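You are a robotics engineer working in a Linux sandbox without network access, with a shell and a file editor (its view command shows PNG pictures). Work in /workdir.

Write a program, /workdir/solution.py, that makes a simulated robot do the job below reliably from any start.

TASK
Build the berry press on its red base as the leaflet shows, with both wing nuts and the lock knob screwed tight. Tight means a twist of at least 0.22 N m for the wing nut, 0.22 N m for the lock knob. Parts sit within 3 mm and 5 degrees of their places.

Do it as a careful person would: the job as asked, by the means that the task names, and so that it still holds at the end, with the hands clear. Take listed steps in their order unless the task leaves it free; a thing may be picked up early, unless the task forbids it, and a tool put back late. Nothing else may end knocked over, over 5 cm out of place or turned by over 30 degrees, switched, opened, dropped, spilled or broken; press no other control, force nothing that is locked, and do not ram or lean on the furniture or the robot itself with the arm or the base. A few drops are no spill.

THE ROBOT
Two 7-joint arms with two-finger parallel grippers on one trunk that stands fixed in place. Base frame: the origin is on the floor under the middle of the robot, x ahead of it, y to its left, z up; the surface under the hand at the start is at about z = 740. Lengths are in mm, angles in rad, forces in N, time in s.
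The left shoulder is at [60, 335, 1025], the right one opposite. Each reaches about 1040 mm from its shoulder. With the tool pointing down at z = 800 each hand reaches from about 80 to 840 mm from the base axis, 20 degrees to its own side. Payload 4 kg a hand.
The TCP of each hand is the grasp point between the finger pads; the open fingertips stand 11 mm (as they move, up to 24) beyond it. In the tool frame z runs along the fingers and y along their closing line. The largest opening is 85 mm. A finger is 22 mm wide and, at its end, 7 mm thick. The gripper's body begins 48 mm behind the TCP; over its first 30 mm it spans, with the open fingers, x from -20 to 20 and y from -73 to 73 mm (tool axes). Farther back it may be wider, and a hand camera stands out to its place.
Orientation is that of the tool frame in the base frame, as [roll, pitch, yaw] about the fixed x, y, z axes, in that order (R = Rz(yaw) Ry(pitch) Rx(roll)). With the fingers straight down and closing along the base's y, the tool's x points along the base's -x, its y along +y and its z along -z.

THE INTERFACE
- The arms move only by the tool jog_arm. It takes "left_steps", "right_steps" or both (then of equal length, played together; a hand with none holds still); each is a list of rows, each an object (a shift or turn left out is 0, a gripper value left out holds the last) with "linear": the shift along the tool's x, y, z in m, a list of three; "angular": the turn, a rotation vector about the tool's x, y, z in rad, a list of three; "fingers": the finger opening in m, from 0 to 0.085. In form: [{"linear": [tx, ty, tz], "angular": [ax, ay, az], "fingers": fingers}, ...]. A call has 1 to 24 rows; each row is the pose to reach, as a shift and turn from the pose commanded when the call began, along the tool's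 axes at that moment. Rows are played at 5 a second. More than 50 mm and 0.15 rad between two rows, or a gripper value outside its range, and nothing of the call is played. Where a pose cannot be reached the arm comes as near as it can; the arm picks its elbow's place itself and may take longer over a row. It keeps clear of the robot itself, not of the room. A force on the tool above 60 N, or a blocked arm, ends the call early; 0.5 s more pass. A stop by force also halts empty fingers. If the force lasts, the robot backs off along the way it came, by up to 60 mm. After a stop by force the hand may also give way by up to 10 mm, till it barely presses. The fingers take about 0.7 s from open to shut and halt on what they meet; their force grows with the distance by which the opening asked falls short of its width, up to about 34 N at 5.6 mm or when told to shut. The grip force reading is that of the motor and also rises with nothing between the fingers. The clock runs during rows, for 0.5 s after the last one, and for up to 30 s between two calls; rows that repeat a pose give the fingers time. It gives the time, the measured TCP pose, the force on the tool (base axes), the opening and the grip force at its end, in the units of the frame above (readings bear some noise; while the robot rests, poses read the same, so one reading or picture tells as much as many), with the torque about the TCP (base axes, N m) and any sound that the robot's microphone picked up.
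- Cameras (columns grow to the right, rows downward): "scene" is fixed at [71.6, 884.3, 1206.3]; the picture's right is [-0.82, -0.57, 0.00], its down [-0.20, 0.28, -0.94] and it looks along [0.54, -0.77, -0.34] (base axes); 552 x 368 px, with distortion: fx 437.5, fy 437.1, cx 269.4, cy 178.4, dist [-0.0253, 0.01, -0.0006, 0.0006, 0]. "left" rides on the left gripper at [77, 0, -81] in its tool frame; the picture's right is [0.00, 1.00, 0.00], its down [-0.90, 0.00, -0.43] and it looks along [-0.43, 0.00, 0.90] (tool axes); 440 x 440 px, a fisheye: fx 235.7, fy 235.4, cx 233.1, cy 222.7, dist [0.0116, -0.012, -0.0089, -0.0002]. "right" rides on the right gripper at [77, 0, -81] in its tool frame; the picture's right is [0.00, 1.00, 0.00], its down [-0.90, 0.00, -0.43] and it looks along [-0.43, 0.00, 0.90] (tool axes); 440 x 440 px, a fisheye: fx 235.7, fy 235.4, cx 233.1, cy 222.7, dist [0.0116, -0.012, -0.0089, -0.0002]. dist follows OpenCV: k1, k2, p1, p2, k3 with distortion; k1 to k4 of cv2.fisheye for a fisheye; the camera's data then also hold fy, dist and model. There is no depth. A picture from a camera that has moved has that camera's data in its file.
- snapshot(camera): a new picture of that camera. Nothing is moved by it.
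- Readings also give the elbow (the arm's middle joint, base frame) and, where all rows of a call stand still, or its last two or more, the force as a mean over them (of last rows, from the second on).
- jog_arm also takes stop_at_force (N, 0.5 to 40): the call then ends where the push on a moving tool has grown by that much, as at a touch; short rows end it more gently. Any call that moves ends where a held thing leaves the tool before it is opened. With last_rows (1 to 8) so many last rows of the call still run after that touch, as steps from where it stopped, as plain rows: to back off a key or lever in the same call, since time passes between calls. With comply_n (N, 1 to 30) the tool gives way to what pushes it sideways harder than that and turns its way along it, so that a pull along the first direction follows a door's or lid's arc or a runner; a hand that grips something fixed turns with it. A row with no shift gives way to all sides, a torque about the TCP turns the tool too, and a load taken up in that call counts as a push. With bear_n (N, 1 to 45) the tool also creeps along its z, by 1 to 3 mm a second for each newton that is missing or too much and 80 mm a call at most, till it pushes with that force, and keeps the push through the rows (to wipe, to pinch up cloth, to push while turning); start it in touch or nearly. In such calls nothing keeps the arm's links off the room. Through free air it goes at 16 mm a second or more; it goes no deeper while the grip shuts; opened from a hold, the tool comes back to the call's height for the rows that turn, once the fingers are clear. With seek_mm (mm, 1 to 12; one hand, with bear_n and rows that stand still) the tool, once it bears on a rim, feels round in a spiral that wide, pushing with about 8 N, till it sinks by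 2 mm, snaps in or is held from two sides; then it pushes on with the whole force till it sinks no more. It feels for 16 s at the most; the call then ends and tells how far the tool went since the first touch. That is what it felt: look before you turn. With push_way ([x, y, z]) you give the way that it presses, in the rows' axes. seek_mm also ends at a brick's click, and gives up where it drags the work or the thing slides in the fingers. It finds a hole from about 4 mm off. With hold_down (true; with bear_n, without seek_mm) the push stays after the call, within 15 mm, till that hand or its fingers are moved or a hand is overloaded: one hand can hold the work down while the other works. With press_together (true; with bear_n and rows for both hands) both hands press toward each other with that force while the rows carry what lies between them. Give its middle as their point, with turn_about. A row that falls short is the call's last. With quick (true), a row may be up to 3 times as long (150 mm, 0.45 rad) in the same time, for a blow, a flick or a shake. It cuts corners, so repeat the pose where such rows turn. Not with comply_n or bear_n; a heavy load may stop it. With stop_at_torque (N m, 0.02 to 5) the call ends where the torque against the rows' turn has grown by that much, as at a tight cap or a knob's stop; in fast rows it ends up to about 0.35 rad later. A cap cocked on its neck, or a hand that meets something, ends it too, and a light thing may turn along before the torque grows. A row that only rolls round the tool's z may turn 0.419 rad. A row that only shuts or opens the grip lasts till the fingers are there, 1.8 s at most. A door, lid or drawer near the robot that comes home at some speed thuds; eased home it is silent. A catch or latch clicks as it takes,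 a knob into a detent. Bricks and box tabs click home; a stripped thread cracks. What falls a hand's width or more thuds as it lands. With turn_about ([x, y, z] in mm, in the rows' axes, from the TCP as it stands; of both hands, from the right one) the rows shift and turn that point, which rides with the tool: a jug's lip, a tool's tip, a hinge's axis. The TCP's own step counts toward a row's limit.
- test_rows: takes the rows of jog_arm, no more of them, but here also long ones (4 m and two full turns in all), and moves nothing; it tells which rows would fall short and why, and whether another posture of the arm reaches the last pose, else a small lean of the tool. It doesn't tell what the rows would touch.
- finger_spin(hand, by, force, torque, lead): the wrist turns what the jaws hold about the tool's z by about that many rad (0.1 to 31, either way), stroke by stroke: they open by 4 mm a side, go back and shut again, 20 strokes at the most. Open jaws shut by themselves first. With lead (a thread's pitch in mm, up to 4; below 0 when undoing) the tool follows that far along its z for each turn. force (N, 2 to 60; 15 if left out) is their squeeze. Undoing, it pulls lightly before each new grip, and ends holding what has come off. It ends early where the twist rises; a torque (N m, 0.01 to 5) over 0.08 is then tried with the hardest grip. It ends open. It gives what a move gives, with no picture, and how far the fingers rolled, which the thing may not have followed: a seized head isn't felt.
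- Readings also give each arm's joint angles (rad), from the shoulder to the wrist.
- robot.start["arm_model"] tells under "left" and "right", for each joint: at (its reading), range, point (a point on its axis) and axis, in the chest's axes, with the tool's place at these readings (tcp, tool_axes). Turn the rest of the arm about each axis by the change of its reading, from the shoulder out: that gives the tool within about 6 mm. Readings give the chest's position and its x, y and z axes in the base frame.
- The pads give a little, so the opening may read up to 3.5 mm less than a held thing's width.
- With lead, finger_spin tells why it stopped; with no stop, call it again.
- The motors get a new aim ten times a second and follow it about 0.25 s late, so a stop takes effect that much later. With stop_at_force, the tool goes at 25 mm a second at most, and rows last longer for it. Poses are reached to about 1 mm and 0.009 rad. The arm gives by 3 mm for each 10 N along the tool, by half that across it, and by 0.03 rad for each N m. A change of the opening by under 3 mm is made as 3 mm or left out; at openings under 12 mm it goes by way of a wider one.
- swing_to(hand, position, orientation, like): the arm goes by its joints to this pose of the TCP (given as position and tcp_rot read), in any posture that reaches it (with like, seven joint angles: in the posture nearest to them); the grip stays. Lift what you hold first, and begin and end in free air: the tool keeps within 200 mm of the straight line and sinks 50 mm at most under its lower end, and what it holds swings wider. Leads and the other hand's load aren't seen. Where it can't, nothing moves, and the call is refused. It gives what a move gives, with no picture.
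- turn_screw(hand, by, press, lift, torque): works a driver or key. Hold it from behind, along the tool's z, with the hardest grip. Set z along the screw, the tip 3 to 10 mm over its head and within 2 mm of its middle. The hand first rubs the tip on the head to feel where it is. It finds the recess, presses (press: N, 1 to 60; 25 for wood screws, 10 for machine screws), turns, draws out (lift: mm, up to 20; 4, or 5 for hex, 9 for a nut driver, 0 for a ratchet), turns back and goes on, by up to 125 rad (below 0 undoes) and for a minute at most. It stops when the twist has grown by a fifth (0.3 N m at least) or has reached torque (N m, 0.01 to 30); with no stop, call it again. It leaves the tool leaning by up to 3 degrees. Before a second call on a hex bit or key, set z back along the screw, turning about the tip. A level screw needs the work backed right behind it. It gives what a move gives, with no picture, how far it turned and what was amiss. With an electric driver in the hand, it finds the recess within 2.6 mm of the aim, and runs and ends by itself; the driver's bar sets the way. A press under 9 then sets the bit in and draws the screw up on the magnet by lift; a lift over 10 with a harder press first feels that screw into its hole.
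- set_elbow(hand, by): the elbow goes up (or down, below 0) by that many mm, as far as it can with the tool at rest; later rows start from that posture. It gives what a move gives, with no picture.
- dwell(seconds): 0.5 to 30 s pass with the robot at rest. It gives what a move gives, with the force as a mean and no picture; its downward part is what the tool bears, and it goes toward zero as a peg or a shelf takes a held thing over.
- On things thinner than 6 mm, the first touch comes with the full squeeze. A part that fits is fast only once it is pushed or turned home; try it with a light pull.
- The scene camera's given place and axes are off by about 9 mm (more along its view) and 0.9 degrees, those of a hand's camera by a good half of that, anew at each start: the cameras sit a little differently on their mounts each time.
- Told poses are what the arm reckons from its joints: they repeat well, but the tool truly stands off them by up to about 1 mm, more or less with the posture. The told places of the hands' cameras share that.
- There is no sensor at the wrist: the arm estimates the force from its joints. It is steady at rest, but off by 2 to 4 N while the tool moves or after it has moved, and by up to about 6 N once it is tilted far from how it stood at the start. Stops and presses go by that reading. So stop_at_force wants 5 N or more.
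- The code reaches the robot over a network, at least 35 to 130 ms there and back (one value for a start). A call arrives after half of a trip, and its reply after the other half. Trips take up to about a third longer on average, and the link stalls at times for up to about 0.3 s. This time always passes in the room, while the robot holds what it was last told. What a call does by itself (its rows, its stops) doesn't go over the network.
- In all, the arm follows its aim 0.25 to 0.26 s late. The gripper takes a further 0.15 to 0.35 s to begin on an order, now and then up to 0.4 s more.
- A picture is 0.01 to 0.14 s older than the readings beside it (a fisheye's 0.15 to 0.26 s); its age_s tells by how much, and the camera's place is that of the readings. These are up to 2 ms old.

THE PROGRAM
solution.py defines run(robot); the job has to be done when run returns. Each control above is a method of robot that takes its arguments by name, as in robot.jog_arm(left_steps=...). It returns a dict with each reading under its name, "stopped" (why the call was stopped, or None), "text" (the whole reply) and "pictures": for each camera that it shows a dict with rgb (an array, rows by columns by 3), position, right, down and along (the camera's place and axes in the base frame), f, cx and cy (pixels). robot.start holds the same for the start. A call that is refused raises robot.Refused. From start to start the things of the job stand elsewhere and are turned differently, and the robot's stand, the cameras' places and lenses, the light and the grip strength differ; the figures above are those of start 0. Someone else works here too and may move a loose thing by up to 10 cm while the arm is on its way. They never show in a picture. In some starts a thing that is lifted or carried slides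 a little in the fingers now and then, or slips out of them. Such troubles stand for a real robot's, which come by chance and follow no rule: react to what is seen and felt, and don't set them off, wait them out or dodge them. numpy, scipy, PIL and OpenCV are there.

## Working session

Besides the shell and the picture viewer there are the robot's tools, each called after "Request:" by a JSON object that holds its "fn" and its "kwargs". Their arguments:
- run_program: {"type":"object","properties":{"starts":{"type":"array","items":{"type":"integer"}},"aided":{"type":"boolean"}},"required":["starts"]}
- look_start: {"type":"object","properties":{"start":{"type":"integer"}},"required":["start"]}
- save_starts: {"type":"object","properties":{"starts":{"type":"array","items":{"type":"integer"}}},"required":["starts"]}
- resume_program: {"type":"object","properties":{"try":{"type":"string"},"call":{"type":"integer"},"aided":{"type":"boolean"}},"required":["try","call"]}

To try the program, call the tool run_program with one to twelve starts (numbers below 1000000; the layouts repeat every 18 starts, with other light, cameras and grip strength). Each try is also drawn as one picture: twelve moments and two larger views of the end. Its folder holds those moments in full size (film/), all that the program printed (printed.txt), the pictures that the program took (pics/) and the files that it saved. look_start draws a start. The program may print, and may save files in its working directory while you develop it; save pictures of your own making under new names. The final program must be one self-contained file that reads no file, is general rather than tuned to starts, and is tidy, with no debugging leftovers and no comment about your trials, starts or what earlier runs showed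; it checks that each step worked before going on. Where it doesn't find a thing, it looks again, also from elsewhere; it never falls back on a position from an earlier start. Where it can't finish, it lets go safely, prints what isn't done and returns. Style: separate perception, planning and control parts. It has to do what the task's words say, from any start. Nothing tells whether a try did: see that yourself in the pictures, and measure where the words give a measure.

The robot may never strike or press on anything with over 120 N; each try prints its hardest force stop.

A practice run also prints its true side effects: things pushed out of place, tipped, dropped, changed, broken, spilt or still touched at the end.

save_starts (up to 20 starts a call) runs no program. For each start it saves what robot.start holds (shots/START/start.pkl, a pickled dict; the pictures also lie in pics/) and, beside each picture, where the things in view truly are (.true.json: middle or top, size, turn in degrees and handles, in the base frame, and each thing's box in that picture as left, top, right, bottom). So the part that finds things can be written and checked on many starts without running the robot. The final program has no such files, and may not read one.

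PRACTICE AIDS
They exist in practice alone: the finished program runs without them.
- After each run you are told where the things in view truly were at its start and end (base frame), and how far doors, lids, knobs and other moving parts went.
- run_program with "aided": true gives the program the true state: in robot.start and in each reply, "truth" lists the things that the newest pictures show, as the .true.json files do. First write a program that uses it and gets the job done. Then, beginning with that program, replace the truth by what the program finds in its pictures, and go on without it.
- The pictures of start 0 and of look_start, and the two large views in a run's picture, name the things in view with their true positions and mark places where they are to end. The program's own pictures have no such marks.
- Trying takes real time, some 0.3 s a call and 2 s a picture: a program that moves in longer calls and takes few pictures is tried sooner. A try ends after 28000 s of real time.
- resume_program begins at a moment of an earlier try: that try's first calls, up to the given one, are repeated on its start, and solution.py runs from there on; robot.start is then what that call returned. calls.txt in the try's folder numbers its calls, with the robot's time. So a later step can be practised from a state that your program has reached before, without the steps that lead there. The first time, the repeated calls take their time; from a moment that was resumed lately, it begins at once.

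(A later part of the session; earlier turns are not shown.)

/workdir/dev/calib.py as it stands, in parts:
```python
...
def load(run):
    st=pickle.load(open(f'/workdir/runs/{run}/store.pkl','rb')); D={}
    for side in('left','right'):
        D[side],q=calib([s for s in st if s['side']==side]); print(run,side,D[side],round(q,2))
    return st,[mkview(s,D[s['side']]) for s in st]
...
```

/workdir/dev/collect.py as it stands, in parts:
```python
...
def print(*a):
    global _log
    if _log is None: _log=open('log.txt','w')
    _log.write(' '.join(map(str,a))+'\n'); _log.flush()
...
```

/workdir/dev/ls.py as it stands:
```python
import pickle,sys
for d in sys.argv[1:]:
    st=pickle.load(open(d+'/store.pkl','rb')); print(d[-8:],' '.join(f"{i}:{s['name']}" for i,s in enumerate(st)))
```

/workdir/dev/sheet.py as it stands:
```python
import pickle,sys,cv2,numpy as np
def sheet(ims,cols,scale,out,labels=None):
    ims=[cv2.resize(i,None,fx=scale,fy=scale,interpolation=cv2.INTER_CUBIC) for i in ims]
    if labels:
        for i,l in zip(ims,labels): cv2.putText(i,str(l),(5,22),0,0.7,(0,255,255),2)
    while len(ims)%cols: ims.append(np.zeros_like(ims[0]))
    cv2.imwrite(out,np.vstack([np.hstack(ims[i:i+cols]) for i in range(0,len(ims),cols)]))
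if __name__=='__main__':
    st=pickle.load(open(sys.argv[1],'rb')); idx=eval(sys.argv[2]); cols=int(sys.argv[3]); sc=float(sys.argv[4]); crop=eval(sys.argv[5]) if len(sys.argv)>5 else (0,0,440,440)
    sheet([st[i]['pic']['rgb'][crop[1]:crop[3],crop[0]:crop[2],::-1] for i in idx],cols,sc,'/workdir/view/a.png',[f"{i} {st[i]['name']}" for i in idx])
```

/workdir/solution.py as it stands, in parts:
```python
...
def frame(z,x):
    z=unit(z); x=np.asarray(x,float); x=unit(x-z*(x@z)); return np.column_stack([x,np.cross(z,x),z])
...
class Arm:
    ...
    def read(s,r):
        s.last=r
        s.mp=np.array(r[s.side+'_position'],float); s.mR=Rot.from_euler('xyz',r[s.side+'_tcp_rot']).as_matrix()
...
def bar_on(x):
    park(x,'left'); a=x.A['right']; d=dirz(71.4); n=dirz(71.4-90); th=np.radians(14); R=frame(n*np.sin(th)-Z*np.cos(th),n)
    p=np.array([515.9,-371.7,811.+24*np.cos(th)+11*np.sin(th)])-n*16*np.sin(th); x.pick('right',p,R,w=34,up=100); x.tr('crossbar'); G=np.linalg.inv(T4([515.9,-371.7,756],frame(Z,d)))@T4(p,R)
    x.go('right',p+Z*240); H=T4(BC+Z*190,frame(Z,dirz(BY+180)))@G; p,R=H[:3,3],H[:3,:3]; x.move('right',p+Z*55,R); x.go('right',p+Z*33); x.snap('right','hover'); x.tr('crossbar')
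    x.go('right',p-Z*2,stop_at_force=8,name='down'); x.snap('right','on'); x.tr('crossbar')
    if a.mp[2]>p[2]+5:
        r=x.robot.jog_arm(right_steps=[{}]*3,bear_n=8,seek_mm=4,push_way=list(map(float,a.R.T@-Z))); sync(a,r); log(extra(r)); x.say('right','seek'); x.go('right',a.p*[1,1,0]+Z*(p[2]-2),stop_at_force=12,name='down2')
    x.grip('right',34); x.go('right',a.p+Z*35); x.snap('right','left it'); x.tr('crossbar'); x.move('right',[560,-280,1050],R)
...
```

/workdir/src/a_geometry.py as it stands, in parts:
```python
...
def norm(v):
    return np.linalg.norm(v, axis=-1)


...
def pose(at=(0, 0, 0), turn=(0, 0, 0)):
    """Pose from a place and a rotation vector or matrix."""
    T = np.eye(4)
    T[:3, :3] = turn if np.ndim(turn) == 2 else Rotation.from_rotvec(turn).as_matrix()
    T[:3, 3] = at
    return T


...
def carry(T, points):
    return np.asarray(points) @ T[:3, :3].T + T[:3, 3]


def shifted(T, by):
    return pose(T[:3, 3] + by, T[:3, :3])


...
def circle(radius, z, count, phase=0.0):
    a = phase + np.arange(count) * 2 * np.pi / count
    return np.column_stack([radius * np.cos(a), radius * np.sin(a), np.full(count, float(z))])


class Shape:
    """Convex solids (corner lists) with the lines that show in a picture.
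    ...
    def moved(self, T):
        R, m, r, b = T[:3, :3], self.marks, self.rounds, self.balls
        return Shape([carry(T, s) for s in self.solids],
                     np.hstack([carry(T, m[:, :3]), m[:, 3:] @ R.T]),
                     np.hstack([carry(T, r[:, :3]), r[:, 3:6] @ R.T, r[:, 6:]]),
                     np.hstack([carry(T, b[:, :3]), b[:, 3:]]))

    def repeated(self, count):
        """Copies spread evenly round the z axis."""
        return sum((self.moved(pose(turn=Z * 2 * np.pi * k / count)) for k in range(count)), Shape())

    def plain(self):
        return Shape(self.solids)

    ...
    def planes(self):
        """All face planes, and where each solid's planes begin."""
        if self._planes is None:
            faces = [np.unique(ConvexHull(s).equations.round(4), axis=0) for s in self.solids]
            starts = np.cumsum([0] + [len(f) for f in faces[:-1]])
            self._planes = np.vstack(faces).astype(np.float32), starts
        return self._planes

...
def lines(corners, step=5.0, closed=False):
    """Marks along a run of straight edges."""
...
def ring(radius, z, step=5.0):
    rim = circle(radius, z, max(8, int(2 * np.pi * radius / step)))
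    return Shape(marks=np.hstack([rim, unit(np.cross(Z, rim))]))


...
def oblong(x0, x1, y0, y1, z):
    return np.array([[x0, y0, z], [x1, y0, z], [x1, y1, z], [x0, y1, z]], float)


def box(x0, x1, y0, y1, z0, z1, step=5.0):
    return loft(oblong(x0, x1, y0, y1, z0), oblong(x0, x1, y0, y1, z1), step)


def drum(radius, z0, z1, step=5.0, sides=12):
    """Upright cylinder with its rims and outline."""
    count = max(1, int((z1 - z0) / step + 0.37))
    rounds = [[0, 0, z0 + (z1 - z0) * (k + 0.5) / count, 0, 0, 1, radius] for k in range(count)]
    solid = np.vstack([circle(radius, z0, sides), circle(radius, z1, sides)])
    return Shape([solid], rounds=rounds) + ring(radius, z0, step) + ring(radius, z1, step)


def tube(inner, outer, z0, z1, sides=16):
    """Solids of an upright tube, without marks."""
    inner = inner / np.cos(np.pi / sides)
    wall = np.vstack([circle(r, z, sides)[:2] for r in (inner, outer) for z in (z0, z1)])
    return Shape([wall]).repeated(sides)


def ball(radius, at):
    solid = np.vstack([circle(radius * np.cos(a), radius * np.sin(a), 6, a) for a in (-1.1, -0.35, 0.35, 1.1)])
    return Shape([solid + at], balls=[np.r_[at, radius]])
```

View /workdir/view/a.png

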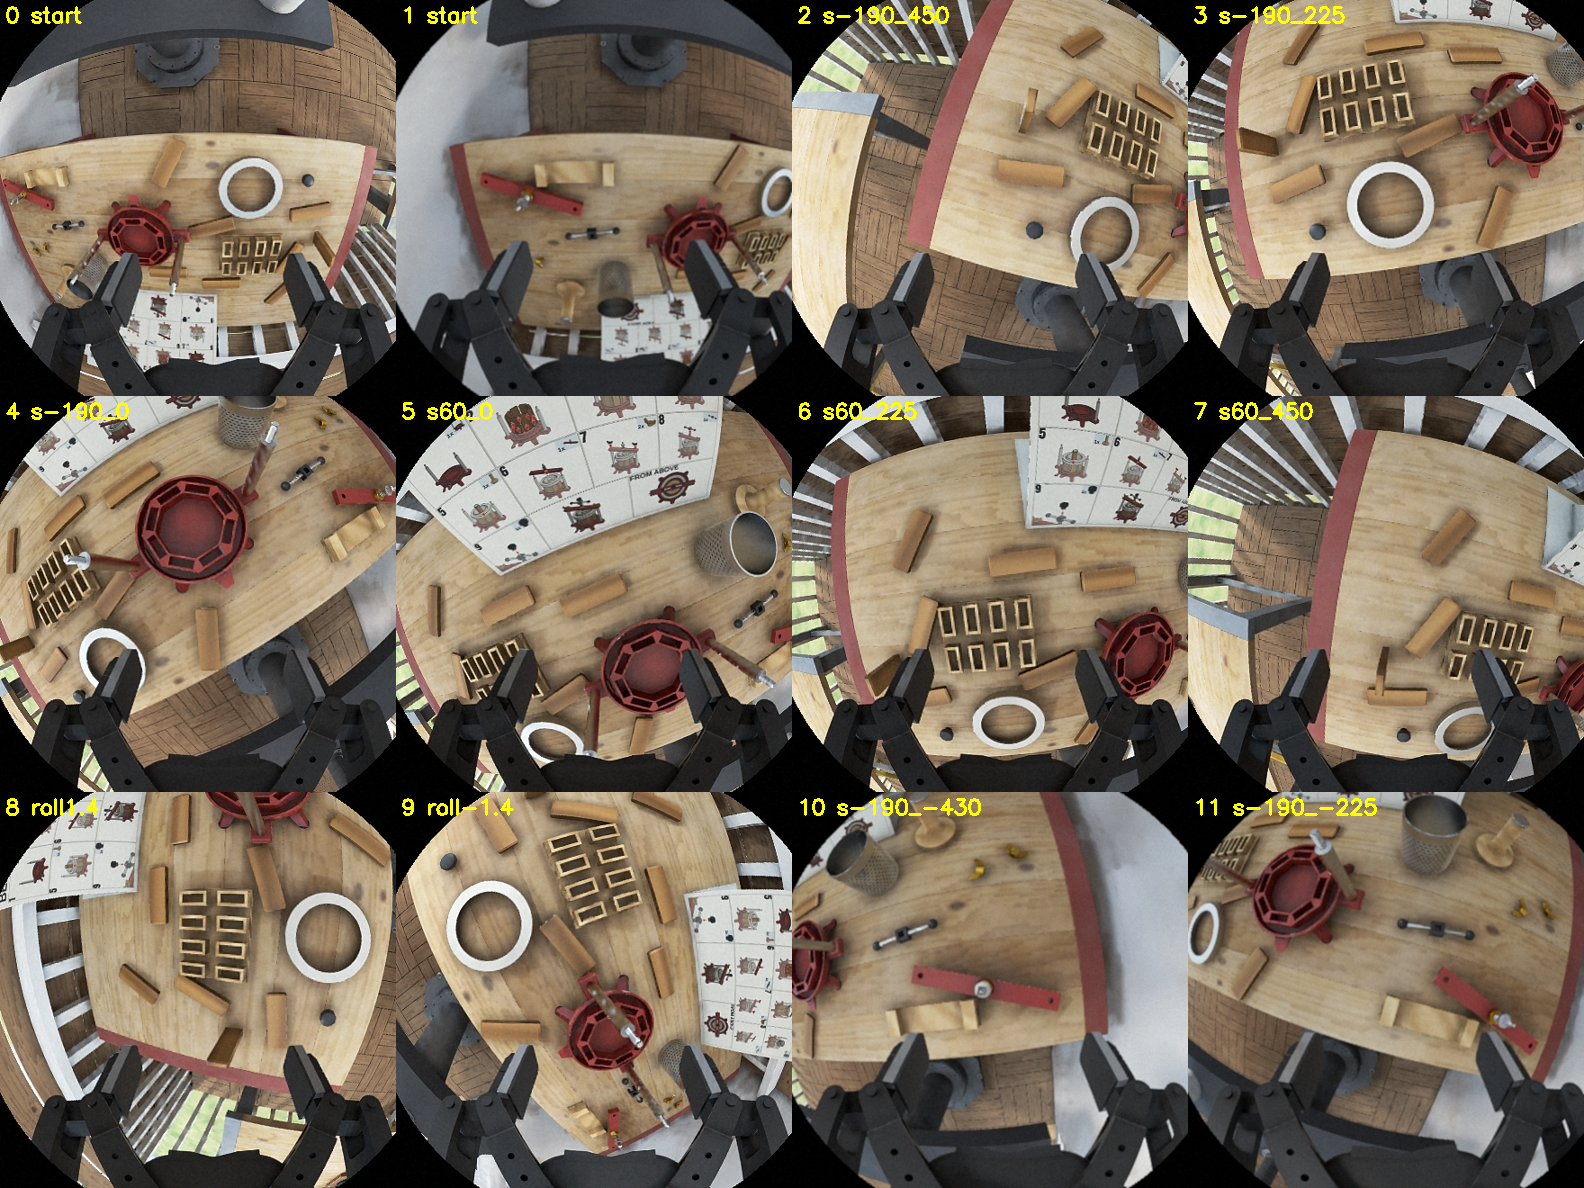

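```bash
cd /workdir; cat dev/m_base.py dev/m_rest.py dev/m2.py dev/m3.py dev/multi.py | cut -c1-260; python3 dev/ls.py 2>/dev/null | head -5; python3 - <<'E'
import pickle
st=pickle.load(open('/workdir/runs/003_start0/store.pkl','rb')); print([(i,s['name']) for i,s in enumerate(st)])
E
```

```text
import sys; sys.path.insert(0,'/workdir/dev')
from meas import *
V=views0()
def build(p):
    g=type('g',(),p); t=np.tan(np.pi/8)
    s=lines(oblong(g.s0,g.s1,-g.sw,g.sw,g.zt),4,True)+lines([[g.ri,-g.ri*t,g.zt],[g.ri,g.ri*t,g.zt]],4)+lines([[g.ro,-g.ro*t,g.zt],[g.ro,g.ro*t,g.zt]],4)
    s=s+lines([[g.ri,-g.ri*t,g.zf],[g.ri,g.ri*t,g.zf]],4)+Shape([np.vstack([[[g.ri,-g.ri*t,z],[g.ri,g.ri*t,z],[g.ro,-g.ro*t,z],[g.ro,g.ro*t,z]] for z in(g.zf,g.zt)])])
    S=s.repeated(8)+ring(g.r0,g.zr)+ring(g.r1,g.zr)+tube(g.r0,g.r1,10,g.zr)
    post=(drum(g.pr,50,g.zs,5,)+drum(g.sr,g.zs,g.ze,2.5)).moved(pose([g.px,0,0]))
    return (S+post.repeated(2)).moved(pose([g.x,g.y,740],Z*g.yaw/100))

p=dict(x=630.4,y=12.6,yaw=-154.2,s0=49,s1=62,sw=19,zt=56,ri=46,ro=65,zf=30,r0=81,r1=85,zr=42,pr=8,zs=189.5,ze=217.3,sr=4,px=106)
vs=[V[i] for i in(0,1,2,3,4)]
for zt in(50,56,62):
    q=fit(build,{**p,'zt':zt,'zr':zt-14},['x','y','yaw','zt','zr','s0','s1','ri','ro'],vs,(3,2,1.5,1))
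p=fit(build,q,list(p),vs,(1.5,1,.7,.6,.6))
draw(build(p),[V[i] for i in(2,3)],size=900)
import sys; sys.path.insert(0,'/workdir/dev')
from meas import *
V=views0(); SV=survey0()
def px(k,x,y,n): return (V[k],((x-(n%3)*704)/1.6-.2,(y-(n//3)*608)/1.6-.2))
print('hole',tri([px(10,1585,857,5),px(11,337,35,0)]),tri([px(10,1971,877,5),px(11,492,445,0),px(12,862,106,1)]))
print('top',tri([px(10,1786,866,5),px(11,292,286,0)]),'collar',tri([px(10,1784,864,5),px(11,358,260,0)]))
print('balls',tri([px(12,1171,388,1),px(13,1848,326,2),px(17,1645,710,5)]),tri([px(12,961,525,1),px(14,415,740,3),px(17,1497,800,5)]))
print('knob',tri([px(5,1365,308,1),px(7,1757,275,2)]))
print('nut tips',tri([px(14,393,795,3),px(17,1483,822,5)]),tri([px(14,430,898,3),px(16,892,660,4),px(17,1490,862,5)]))
def bar(p):
    g=type('g',(),p)
    S=box(-g.L,g.L,-g.W,g.W,g.z0,g.z1)+ring(g.hr,g.z1,2).moved(pose([g.hx,0,0])).repeated(2)+drum(g.br,g.z1,g.bz,3)+drum(g.sr,g.bz,g.c0,3)+drum(g.cr,g.c0,g.c1,3)+box(-g.q,g.q,-g.q,g.q,g.c1,g.qz,3)+drum(g.tr,g.qz,g.tz,2)
    return S.moved(pose([g.x,g.y,740],Z*g.yaw/100))
p=dict(x=516,y=-371,yaw=71*1.745,L=121,W=15,z0=16,z1=30,hr=4.5,hx=106,br=14,bz=38,sr=7,c0=62,c1=66,cr=11,q=5,qz=84,tr=3.5,tz=99)
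vs=[V[i] for i in(10,11,12,13)]
p=fit(bar,p,['x','y','yaw','z0','z1'],vs,(4,3,2,1.5,1))
p=fit(bar,p,list(p),vs,(3,2,1.5,1,.7))
draw(bar(p),vs[:2],size=900)
import sys; sys.path.insert(0,'/workdir/dev')
from calib import *
V=views0(); SV=survey0(); ims=[]
def near(c,r=330): return [v for v in V+SV if norm(v.o-c)<r and usable(v,np.array([c],float))[0]]
def show(S,vs):
    draw(S,vs,size=480,cols=len(vs)); ims.append(cv2.imread('/workdir/view/a.png'))
def P(p): return type('g',(),p)
def at(g,z=740): return pose([g.x,g.y,z],Z*getattr(g,'yaw',0)/100)
def hoop(p):
    g=P(p); return (ring(g.ro,g.h)+ring(g.ri,g.h)+ring(g.ri,g.f)+ring(g.rb,0)+tube(g.ri,g.ro,g.f,g.h,24)+tube(g.ro-2,g.ro,0,g.h,24)).moved(at(g))
p=dict(x=514,y=274,ro=72,ri=52,h=23,f=19,rb=72.5); p=fit(hoop,p,list(p),near([514,274,750],400)); show(hoop(p),[V[5]])
def sleeve(p):
    g=P(p); d=drum(g.ro,0,g.h); return (Shape(marks=d.marks,rounds=d.rounds)+ring(g.ri,g.h)+tube(g.ri,g.ro,0,g.h,24)).moved(at(g))
p=dict(x=767,y=-182,ro=46.5,ri=44,h=125); p=fit(sleeve,p,list(p),near([767,-182,800],400)); show(sleeve(p),[V[17]])
def plunger(p):
    g=P(p); return (drum(g.r,0,g.t,sides=24)+drum(g.s,g.t+6,g.c).moved(pose())+drum(g.cr,g.c,g.h,2)).moved(at(g))
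p=dict(x=833,y=-309,r=42,t=14,s=15,c=125,cr=16,h=128); p=fit(plunger,p,list(p),near([833,-309,800],400)); show(plunger(p),[V[16]])
def knob(p):
    g=P(p); return (drum(g.n,0,g.a,2)+drum(g.r,g.b,g.c,2)+ring(g.t,g.h,3)).moved(at(g))
p=dict(x=489.6,y=409,n=8,a=10,r=15.5,b=14,c=23,t=10,h=28); p=fit(knob,p,['x','y','n','r','b','c'],near([489,409,750],400)); show(knob(p),[V[7]])
def handle(p):
    g=P(p); rod=drum(g.r,g.a,g.L-g.b,4).moved(pose([0,0,g.h/2],Y*np.pi/2)); rod.marks=rod.marks[:0]
    return (box(-g.a,g.a,-g.w,g.w,0,g.h,3)+lines(oblong(-g.q,g.q,-g.q,g.q,g.h),2,True)+(rod+ball(g.b,[g.L,0,g.h/2])).repeated(2)).moved(at(g))
p=dict(x=698.2,y=-291.3,yaw=-82.6*1.745,a=11.5,w=11.5,h=19,q=5.5,r=4,L=58,b=9.5); p=fit(handle,p,list(p),[V[i] for i in(12,13,14,17)]); show(handle(p),[V[12]])
def rack(p):
    g=P(p); S=box(-g.L,g.L,-g.W,g.W,0,g.t)
    for i in range(4):
        for j in(-1,1): S=S+(box(-g.a,g.a,-g.b,g.b,g.t,g.h)+lines(oblong(-g.ia,g.ia,-g.ib,g.ib,g.h),4,True)).moved(pose([(i-1.5)*g.dx,j*g.dy,0]))
    return S.moved(at(g))
p=dict(x=704,y=291,yaw=157,L=82,W=62,t=6,a=11,b=23,h=36,ia=7,ib=19,dx=40,dy=28); vs=near([704,291,760],380)
for h in(28,34,40): q=fit(rack,{**p,'h':h},['x','y','yaw','h','dx','dy'],vs,(4,3,2,1.5,1))
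p=fit(rack,q,list(p),vs); show(rack(p),[V[6]])
def rest(p):
    g=P(p); return (box(-g.L,g.L,-g.W,g.W,0,g.t)+box(g.a,g.L,-g.W,g.W,g.t,g.h).repeated(2)).moved(at(g))
p=dict(x=481,y=-274,yaw=-92*1.745,L=77,W=23,t=8,a=55,h=26); p=fit(rest,p,list(p),near([481,-274,760],400),(4,3,2,1.5,1,.7)); show(rest(p),[V[10]])
def stave(p):
    g=P(p); L=57.5; S=Shape()
    lv=[oblong(-6+g.a0,6-g.a0,-18+g.b0,18-g.b0,-L),oblong(-6,6,-18,18,-L+g.c0),oblong(-6,6,-18,18,L-g.c1),oblong(-6+g.a1,6-g.a1,-18+g.b1,18-g.b1,L)]
    for a,b in zip(lv,lv[1:]): S=S+loft(a,b,2.5 if a[0,2]!=lv[1][0,2] else 5)
    return S.moved(pose([g.x,g.y,746],Z*g.yaw/100)@pose(turn=Y*np.pi/2))
p=dict(x=458,y=90,yaw=-27.8*1.745,a0=2,b0=2,c0=5,a1=2,b1=2,c1=5); p=fit(stave,p,list(p),near([458,90,750],380)); show(stave(p),[V[9]])
cv2.imwrite('/workdir/view/a.png',np.vstack([np.hstack(ims[:4]),np.hstack(ims[4:])]))
import sys; sys.path.insert(0,'/workdir/dev')
from calib import *
V=views0(); SV=survey0()
def P(p): return type('g',(),p)
def nut(p):
    g=P(p); w=[[g.x0,g.z0],[g.x1,g.z1],[g.x2,g.z2],[g.x3,g.z3],[g.x4,g.z4]]
    S=drum(g.r,0,g.h,2,16)+ring(g.hr,0,2)+ring(g.hr,g.h,2)+loft(*[[[x,y,z] for x,z in w] for y in(-g.t,g.t)],2).repeated(2)
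    return S.moved(pose([g.x,g.y,g.z],Z*g.yaw/20)@pose(turn=Y*np.pi/2)@pose([0,0,-12.5],Z*(np.pi/2+g.roll/20)))
p=dict(x=725,y=-383,z=749,yaw=np.radians(70)*20,roll=0,r=9.3,h=12,hr=4,t=1.5,x0=8,z0=2,x1=20,z1=12,x2=22,z2=20,x3=17,z3=25,x4=8,z4=12)
st,W=load('007_start72'); st2,W2=load('008_start234'); st3,W3=load('007_start144')
vs=[V[14],V[16],V[12],W[2],W[3],W2[9],W3[9]]
for v in vs: v.free=200
ims=[ortho(v,np.array([725,-383,749.5])-heading(np.radians(70))*12.5,heading(np.radians(160)),heading(np.radians(70)),-30,30,-10,35,10,5) for v in(V[14],W[3],W2[9])]
p=fit(nut,p,['x','y','yaw','roll'],vs,(4,3,2,1.5)); p=fit(nut,p,list(p),vs,(3,2,2,1.5,1,1))
draw(nut(p),[vs[0],vs[4],vs[6]],size=600); cv2.imwrite('/workdir/view/a.png',np.vstack([np.hstack(ims),cv2.imread('/workdir/view/a.png')]))
st,W=load('007_start0')
f=lambda i,x,y,n:(W[i],((x-(n%3)*682)/1.75+40-.2,(y-(n//3)*542)/1.75+20-.2))
print('leaf TL',tri([f(2,226,268,0),f(4,742,278,1),f(3,220,700,3)]),'TR',tri([f(4,1331,289,1),f(6,1854,275,2),f(7,1860,578,5)]),'BR',tri([f(5,1318,1044,4),f(7,1836,1064,5)]))
def table(p):
    g=P(p); return (lines(oblong(-g.W,g.W,-g.L,g.L,0),15,True)+lines([[-g.W,g.s,0],[g.W,g.s,0]],15).repeated(2)).moved(pose([g.x,g.y,740],Z*g.yaw/600))
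p=dict(x=745,y=20,yaw=0,W=350,L=600,s=555); p=fit(table,p,['x','y','yaw'],SV,(6,4,3,2),30); p=fit(table,p,list(p),SV,(2,1.5,1),30)
import pickle,cv2,sys
sys.path.insert(0,'/workdir/dev')
from sheet import sheet
ims=[];lab=[]
for a in sys.argv[3:]:
    d,idx,*crop=a.split(':'); st=pickle.load(open(f'/workdir/runs/{d}/store.pkl','rb')); c=eval(crop[0]) if crop else (220,220,440)
    for i in eval('['+idx+']'):
        im=st[i]['pic']['rgb'][...,::-1]; k=int(sys.argv[2])/c[2]
        import numpy as np
        ims.append(cv2.warpAffine(im,np.array([[k,0,-k*(c[0]-c[2]/2)],[0,k,-k*(c[1]-c[2]/2)]]),(int(sys.argv[2]),)*2,flags=cv2.INTER_CUBIC)); lab.append(f"{i} {st[i]['name']}")
sheet(ims,int(sys.argv[1]),1,'/workdir/view/a.png',lab)
[(0, 'base'), (1, 'base'), (2, 'base'), (3, 'baseclose'), (4, 'post'), (5, 'hoop'), (6, 'rack'), (7, 'knob'), (8, 'stand'), (9, 'stave'), (10, 'bar'), (11, 'bar'), (12, 'handle'), (13, 'handle'), (14, 'nut'), (15, 'nut'), (16, 'plunger'), (17, 'sleeve')]
```

```bash
cd /workdir; python3 dev/multi.py 4 440 003_start0:2,3,4,7,11,16,17,14:220,170,300
```

```text
(no output)
```

View /workdir/view/a.png

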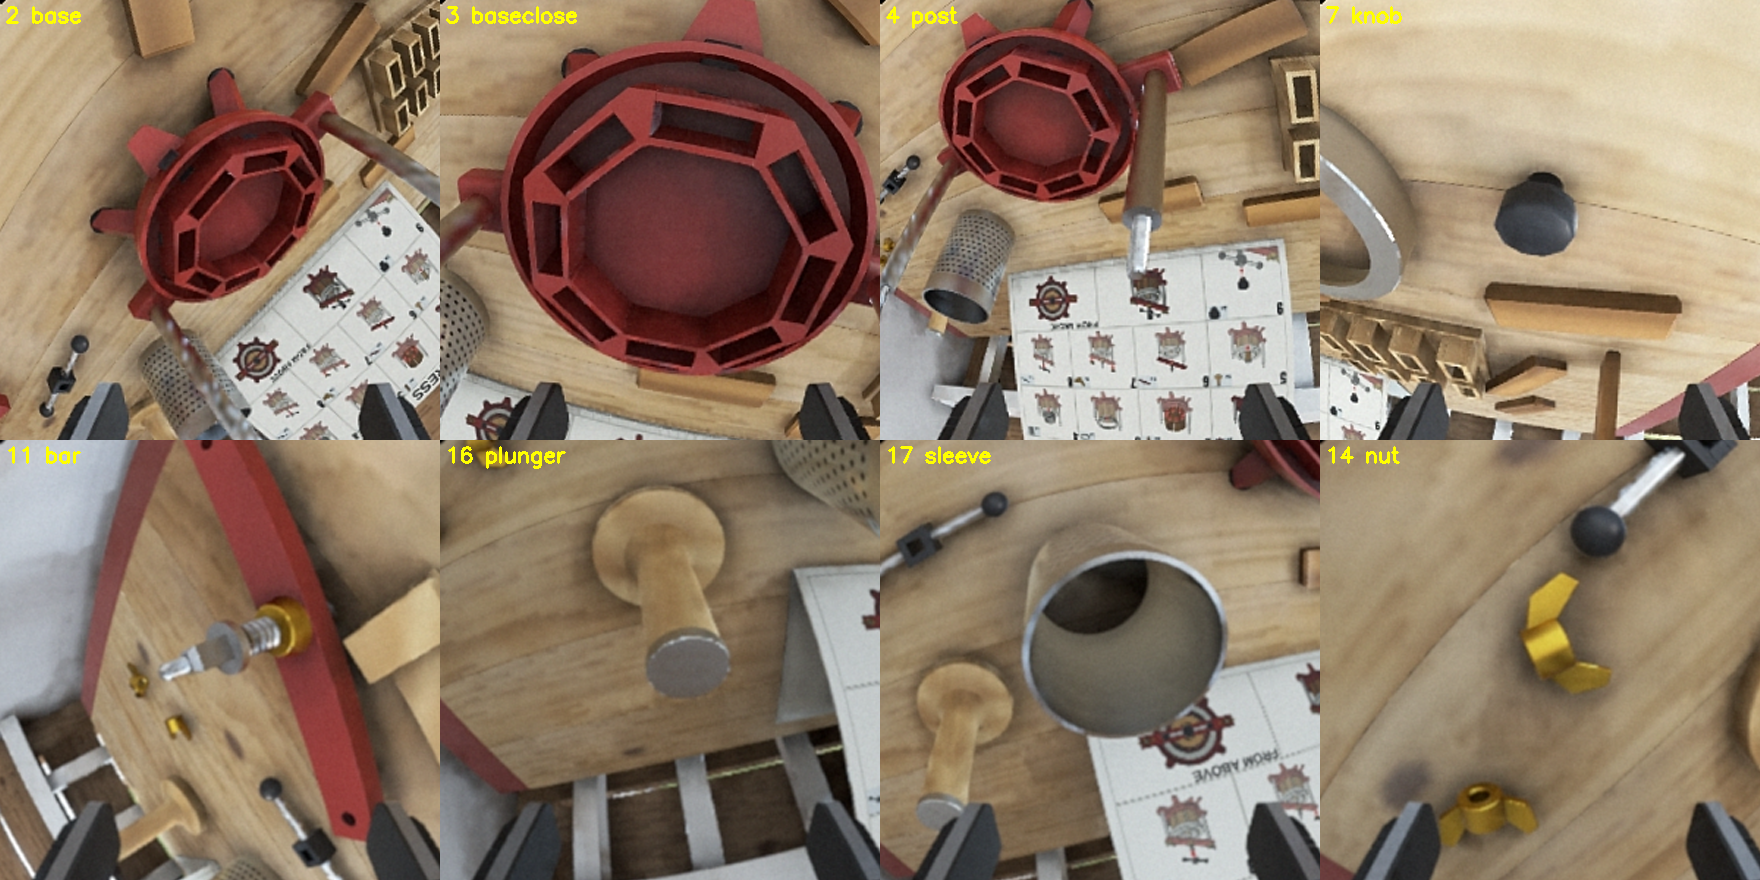

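```bash
cd /workdir; cat > src/b_models.py <<'E'


# ======================================================================================
# Models: the parts of the press, the things around it and the gripper (mm)
# ======================================================================================

TABLE_Z = 740.0
TABLE_HALF = np.array([350.0, 609.0])
SLOT_RADIUS, SLOT_TOP, FLOOR = 57.0, 63.0, 40.0
POST_X, POST_SHOULDER, POST_TOP = 106.0, 190.0, 218.0
HALF_TURN = pose(turn=Z * np.pi)


class Kind:
    """A sort of thing: its shape, its colour at the `core` points, how it can lie on the table
    (`rests`), and the poses of itself that look the same (`twins`; `round` about z)."""

    def __init__(self, name, shape, tint=None, core=(), rests=((0, 0, 0),), twins=(), round=False):
        self.name, self.shape, self.tint, self.round = name, shape, tint, round
        self.core = np.reshape(core, (-1, 3)).astype(float)
        self.corners = np.vstack(shape.solids)
        self.low, self.high = self.corners.min(0), self.corners.max(0)
        self.middle = (self.low + self.high) / 2
        self.radius = norm(self.corners - self.middle).max()
        self.skin = np.vstack([self.corners, shape.marks[:, :3], shape.outline(np.array([1e4, 0, 0]))[0]])
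        self.twins = [np.eye(4)] + list(twins)
        self.rests = [self.laid(pose(turn=turn)) for turn in rests]

    def laid(self, T):
        """The pose T with the thing's middle over the origin and its lowest point at z = 0."""
        middle = carry(T, self.middle)
        return shifted(T, [-middle[0], -middle[1], -carry(T, self.corners)[:, 2].min()])


def lattice(xs, ys, zs):
    return np.stack(np.meshgrid(xs, ys, zs), -1).reshape(-1, 3)


def along_x(shape, z):
    return shape.moved(pose([0, 0, z], Y * np.pi / 2))


def base_kind():
    tan = np.tan(np.pi / 8)
    side = [[[r, s * r * tan, z] for r, s in ((47.4, -1), (47.4, 1), (67.2, 1), (67.2, -1))] for z in (FLOOR, SLOT_TOP)]
    slot = (Shape([np.vstack(side)]) + lines(side[1][:2]) + lines(side[1][2:])
            + lines(oblong(50.7, 63.2, -18.3, 18.3, SLOT_TOP), 5, True))
    tray = drum(87, 33, FLOOR, sides=24).plain() + tube(82.7, 87, FLOOR, 52) + ring(82.7, 52, 8) + ring(87, 52, 8)
    post = drum(8, 50, POST_SHOULDER, 8) + drum(3.6, POST_SHOULDER, POST_TOP, 3)
    post = post.moved(pose([POST_X, 0, 0])) + box(84, 122, -13, 13, 28, 50).plain()
    leg = box(70, 110, -11, 11, 0, 36).plain().moved(pose(turn=Z * np.pi / 4))
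    spout = box(-22, 22, -111, -80, 30, 40).plain()
    core = np.vstack([circle(65, 60, 8), circle(85, 50, 8), circle(20, 38, 4), lattice([-116, -94, 94, 116], [0], [45])])
    shape = slot.repeated(8) + tray + post.repeated(2) + leg.repeated(4) + spout.repeated(2)
    return Kind('base', shape, 'red', core, twins=[HALF_TURN])


def stave_kind():
    body = [oblong(-6, 6, -18, 18, z) for z in (-53.5, 53.5)]
    ends = [oblong(-4, 4, -16, 16, z) for z in (-57.5, 57.5)]
    shape = Shape([np.vstack(body + ends)]) + lines(ends[0], 5, True) + lines(ends[1], 5, True)
    shape = sum((lines(pair) for pair in zip(*body)), shape)
    over = pose(turn=X * np.pi)
    return Kind('stave', shape, 'oak', lattice([0], [-11, 11], np.linspace(-48, 48, 6)),
                rests=[Y * np.pi / 2, X * np.pi / 2, (0, 0, 0)], twins=[HALF_TURN, over, over @ HALF_TURN])


def hoop_kind():
    shape = (tube(54.5, 71.5, 19, 23, 24) + tube(69, 72.3, 0, 19, 24)
             + ring(54.5, 23) + ring(71.5, 23) + ring(72.3, 0, 10))
    return Kind('hoop', shape, 'steel', circle(63, 22, 12), round=True)


def sleeve_kind():
    wall = drum(46.5, 0, 125)
    shape = tube(43, 46.5, 0, 125, 24) + Shape(marks=wall.marks, rounds=wall.rounds) + ring(43, 125)
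    return Kind('sleeve', shape, 'steel', circle(44.7, 124, 8), rests=[(0, 0, 0), Y * np.pi / 2], round=True)


def plunger_kind():
    stem = drum(15.3, 15, 125)
    shape = drum(41.7, 0, 15, sides=24) + Shape(stem.solids, rounds=stem.rounds) + drum(16, 125, 128, 3)
    return Kind('plunger', shape, 'steel', circle(7, 128, 4), rests=[(0, 0, 0), Y * 1.8], round=True)


def crossbar_kind():
    holes = ring(4.3, 31, 2).moved(pose([POST_X, 0, 0])).repeated(2)
    spindle = (drum(7, 0, 16) + drum(14, 31, 37, 3) + drum(7, 37, 66) + drum(11, 66, 70, 3)
               + box(-5, 5, -5, 5, 70, 85) + drum(3, 85, 99, 3))
    core = lattice([-90, -65, -40, 40, 65, 90, -117, 117], [-7, 7], [25])
    return Kind('crossbar', box(-121, 121, -15, 15, 16, 31, 7) + holes + spindle, 'red', core,
                rests=[(0, 0, 0), X * np.pi / 2], twins=[HALF_TURN])


def nut_kind():
    outline = [(8.6, 3.4), (18.5, 8.1), (21.8, 20.7), (16.8, 24.5), (8.4, 13)]
    faces = [[[x, y, z] for x, z in outline] for y in (-1.7, 1.7)]
    wing = Shape([np.vstack(faces)]) + lines(faces[0], 2.5) + lines(faces[1], 2.5)
    shape = drum(9.2, 0, 13, 2.5, 16) + ring(4.5, 0, 2.5) + ring(4.5, 13, 2.5) + wing.repeated(2)
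    core = [[x * s, 0, z] for x, z in ((5, 3), (6, 9), (13, 10), (16, 14), (17, 19)) for s in (-1, 1)]
    return Kind('wing nut', shape, 'brass', core, rests=[X * np.pi / 2, (0, 0, 0), X * np.pi], twins=[HALF_TURN])


def handle_kind():
    rod = along_x(drum(3.8, 11.5, 50), 9.25)
    arm = Shape(rod.solids, rounds=rod.rounds) + ball(9, [58, 0, 9.25])
    hole = lines(oblong(-5.2, 5.2, -5.2, 5.2, 0), 3, True) + lines(oblong(-5.2, 5.2, -5.2, 5.2, 18.5), 3, True)
    core = np.vstack([lattice([-8, 8], [-8, 8], [12]), lattice([-61, -55, 55, 61], [-3, 3], [9.25])])
    over = pose([0, 0, 18.5], X * np.pi)
    return Kind('handle', box(-11.5, 11.5, -11.5, 11.5, 0, 18.5, 4) + hole + arm.repeated(2), 'black', core,
                rests=[(0, 0, 0), X * np.pi / 2], twins=[HALF_TURN, over, over @ HALF_TURN])


def knob_kind():
    head = drum(15.2, 14, 24, 3)
    cap = Shape([np.vstack([circle(15.2, 24, 12), circle(10, 28, 12)]), np.vstack([circle(15.2, 14, 12), circle(8, 11, 12)])])
    core = np.vstack([circle(10, 20, 6), [[0, 0, 20], [0, 0, 5]]])
    return Kind('lock knob', drum(8, 0, 11, 3) + head + cap, 'black', core,
                rests=[(0, 0, 0), X * np.pi, Y * 2.05], round=True)


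def rack_kind():
    socket = box(-12.5, 12.5, -24.4, 24.4, 9.6, 31.6).plain()
    socket += lines(oblong(-12.5, 12.5, -24.4, 24.4, 31.6), 9, True) + lines(oblong(-7.3, 7.3, -19.3, 19.3, 31.6), 9, True)
    sockets = (socket.moved(pose(at)) for at in lattice([-63, -21, 21, 63], [-34, 34], [0]))
    return Kind('rack', sum(sockets, box(-81.5, 81.5, -62, 62, 0, 9.6, 12)), twins=[HALF_TURN])


def rest_kind():
    return Kind('rest', box(-81, 81, -24, 24, 0, 5) + box(59, 81, -24, 24, 5, 25).repeated(2), twins=[HALF_TURN])


BASE, STAVE, HOOP, SLEEVE, PLUNGER = base_kind(), stave_kind(), hoop_kind(), sleeve_kind(), plunger_kind()
CROSSBAR, NUT, HANDLE, KNOB = crossbar_kind(), nut_kind(), handle_kind(), knob_kind()
RACK, REST = rack_kind(), rest_kind()
STOCK = {BASE: 1, HOOP: 1, CROSSBAR: 1, SLEEVE: 1, PLUNGER: 1, RACK: 1, HANDLE: 1, KNOB: 1, NUT: 2, STAVE: 8, REST: 1}


def fingertip(width):
    """How far the fingertips stand beyond the TCP at this opening."""
    return np.sqrt(57.5 ** 2 - (37 - (85.4 - width) / 2) ** 2) - 33


def finger_links(width):
    """One finger's links as (y, z) end points with their half widths in x."""
    y, tip = width / 2, fingertip(width)
    elbow = np.interp(width, [0, 36, 56, 85], [55, 60, 62, 62]), np.interp(width, [0, 36, 56, 85], [-62, -72, -77, -87])
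    return [((y + 13, tip - 42), (y + 26, tip - 50), 14), ((y + 26, tip - 52), elbow, 14),
            ((13, -77), (y + 7.5, tip - 44.5), 19.5), (elbow, (31, -84), 14)]


@functools.lru_cache(maxsize=None)
def gripper_shape(width):
    """The part of the gripper that can hide things from a camera, in the tool frame."""
    y, tip = width / 2, fingertip(width)
    solids = [lattice([-11, 11], [y, y + 7], [tip - 37.5, tip]), lattice([-8, 8], [y + 6, y + 13.5], [tip - 45, tip - 6])]
    for a, b, half in finger_links(width):
        solids.append(np.array([[x, end[0] + dy, end[1] + dz] for x in (-half, half) for end in (a, b)
                                for dy, dz, _ in circle(6.5, 0, 6)]))
    palm = np.vstack([oblong(-15, 15, -23, 23, -48), oblong(-22, 22, -42, 42, -80), oblong(-38, 38, -42, 42, -105)])
    return Shape(solids).repeated(2) + Shape([palm]) + drum(45, -330, -105).plain()
E
sed -i '1i import functools\n' src/a_geometry.py
cat > dev/build.py <<'E'
import glob,sys
src=''.join(open(f).read() for f in sorted(glob.glob('/workdir/src/[a-z]_*.py')))
open('/workdir/dev/sol.py','w').write(src)
if len(sys.argv)>1: open('/workdir/solution.py','w').write(src+''.join(open(f).read() for f in sys.argv[1:] if f!='-'))
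E
cat > dev/data.py <<'E'
import sys,pickle,glob,json,time; sys.path.insert(0,'/workdir/dev')
import numpy as np
np.set_printoptions(suppress=True,precision=2,linewidth=200)
SURVEYS={int(d.split('start')[1]):d for d in glob.glob('/workdir/runs/00[45]_start*')}
NAMES={'base':'base','stave':'stave','hoop':'hoop','sleeve':'sleeve','plunger':'plunger','crossbar':'crossbar','nut':'wing nut','handle':'handle','knob':'lock knob','rack':'rack','rest':'rest'}
def truth(s):
    T={}
    for f in glob.glob(f'/workdir/shots/{s}/pics/*.true.json'):
        d=json.load(open(f))
        for t in (d if isinstance(d,list) else d.get('things',d)): T[(t['name'],tuple(t['centre']))]=t
    return [dict(t,kind=NAMES[t['name'].split()[-1]]) for t in T.values()]
def store(s): return pickle.load(open(SURVEYS[s]+'/store.pkl','rb'))
def start(s): return pickle.load(open(f'/workdir/shots/{s}/start.pkl','rb'))
E
python3 dev/build.py; cd dev; time python3 -c "
from sol import *
for k in STOCK: print(k.name,len(k.shape.solids),len(k.shape.planes[0]),len(k.shape.marks),len(k.skin),round(k.radius))
"
```

```text
base 37 274 492 1488 155
hoop 48 288 202 788 73
crossbar 7 82 366 902 126
sleeve 24 144 170 582 78
plunger 3 54 170 488 76
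rack 9 54 304 680 104
handle 5 110 88 336 66
lock knob 4 56 94 298 18
wing nut 3 32 136 334 23
stave 1 14 112 240 60
rest 3 18 304 632 85
real	0m0.472s
user	0m0.541s
sys	0m0.059s
```

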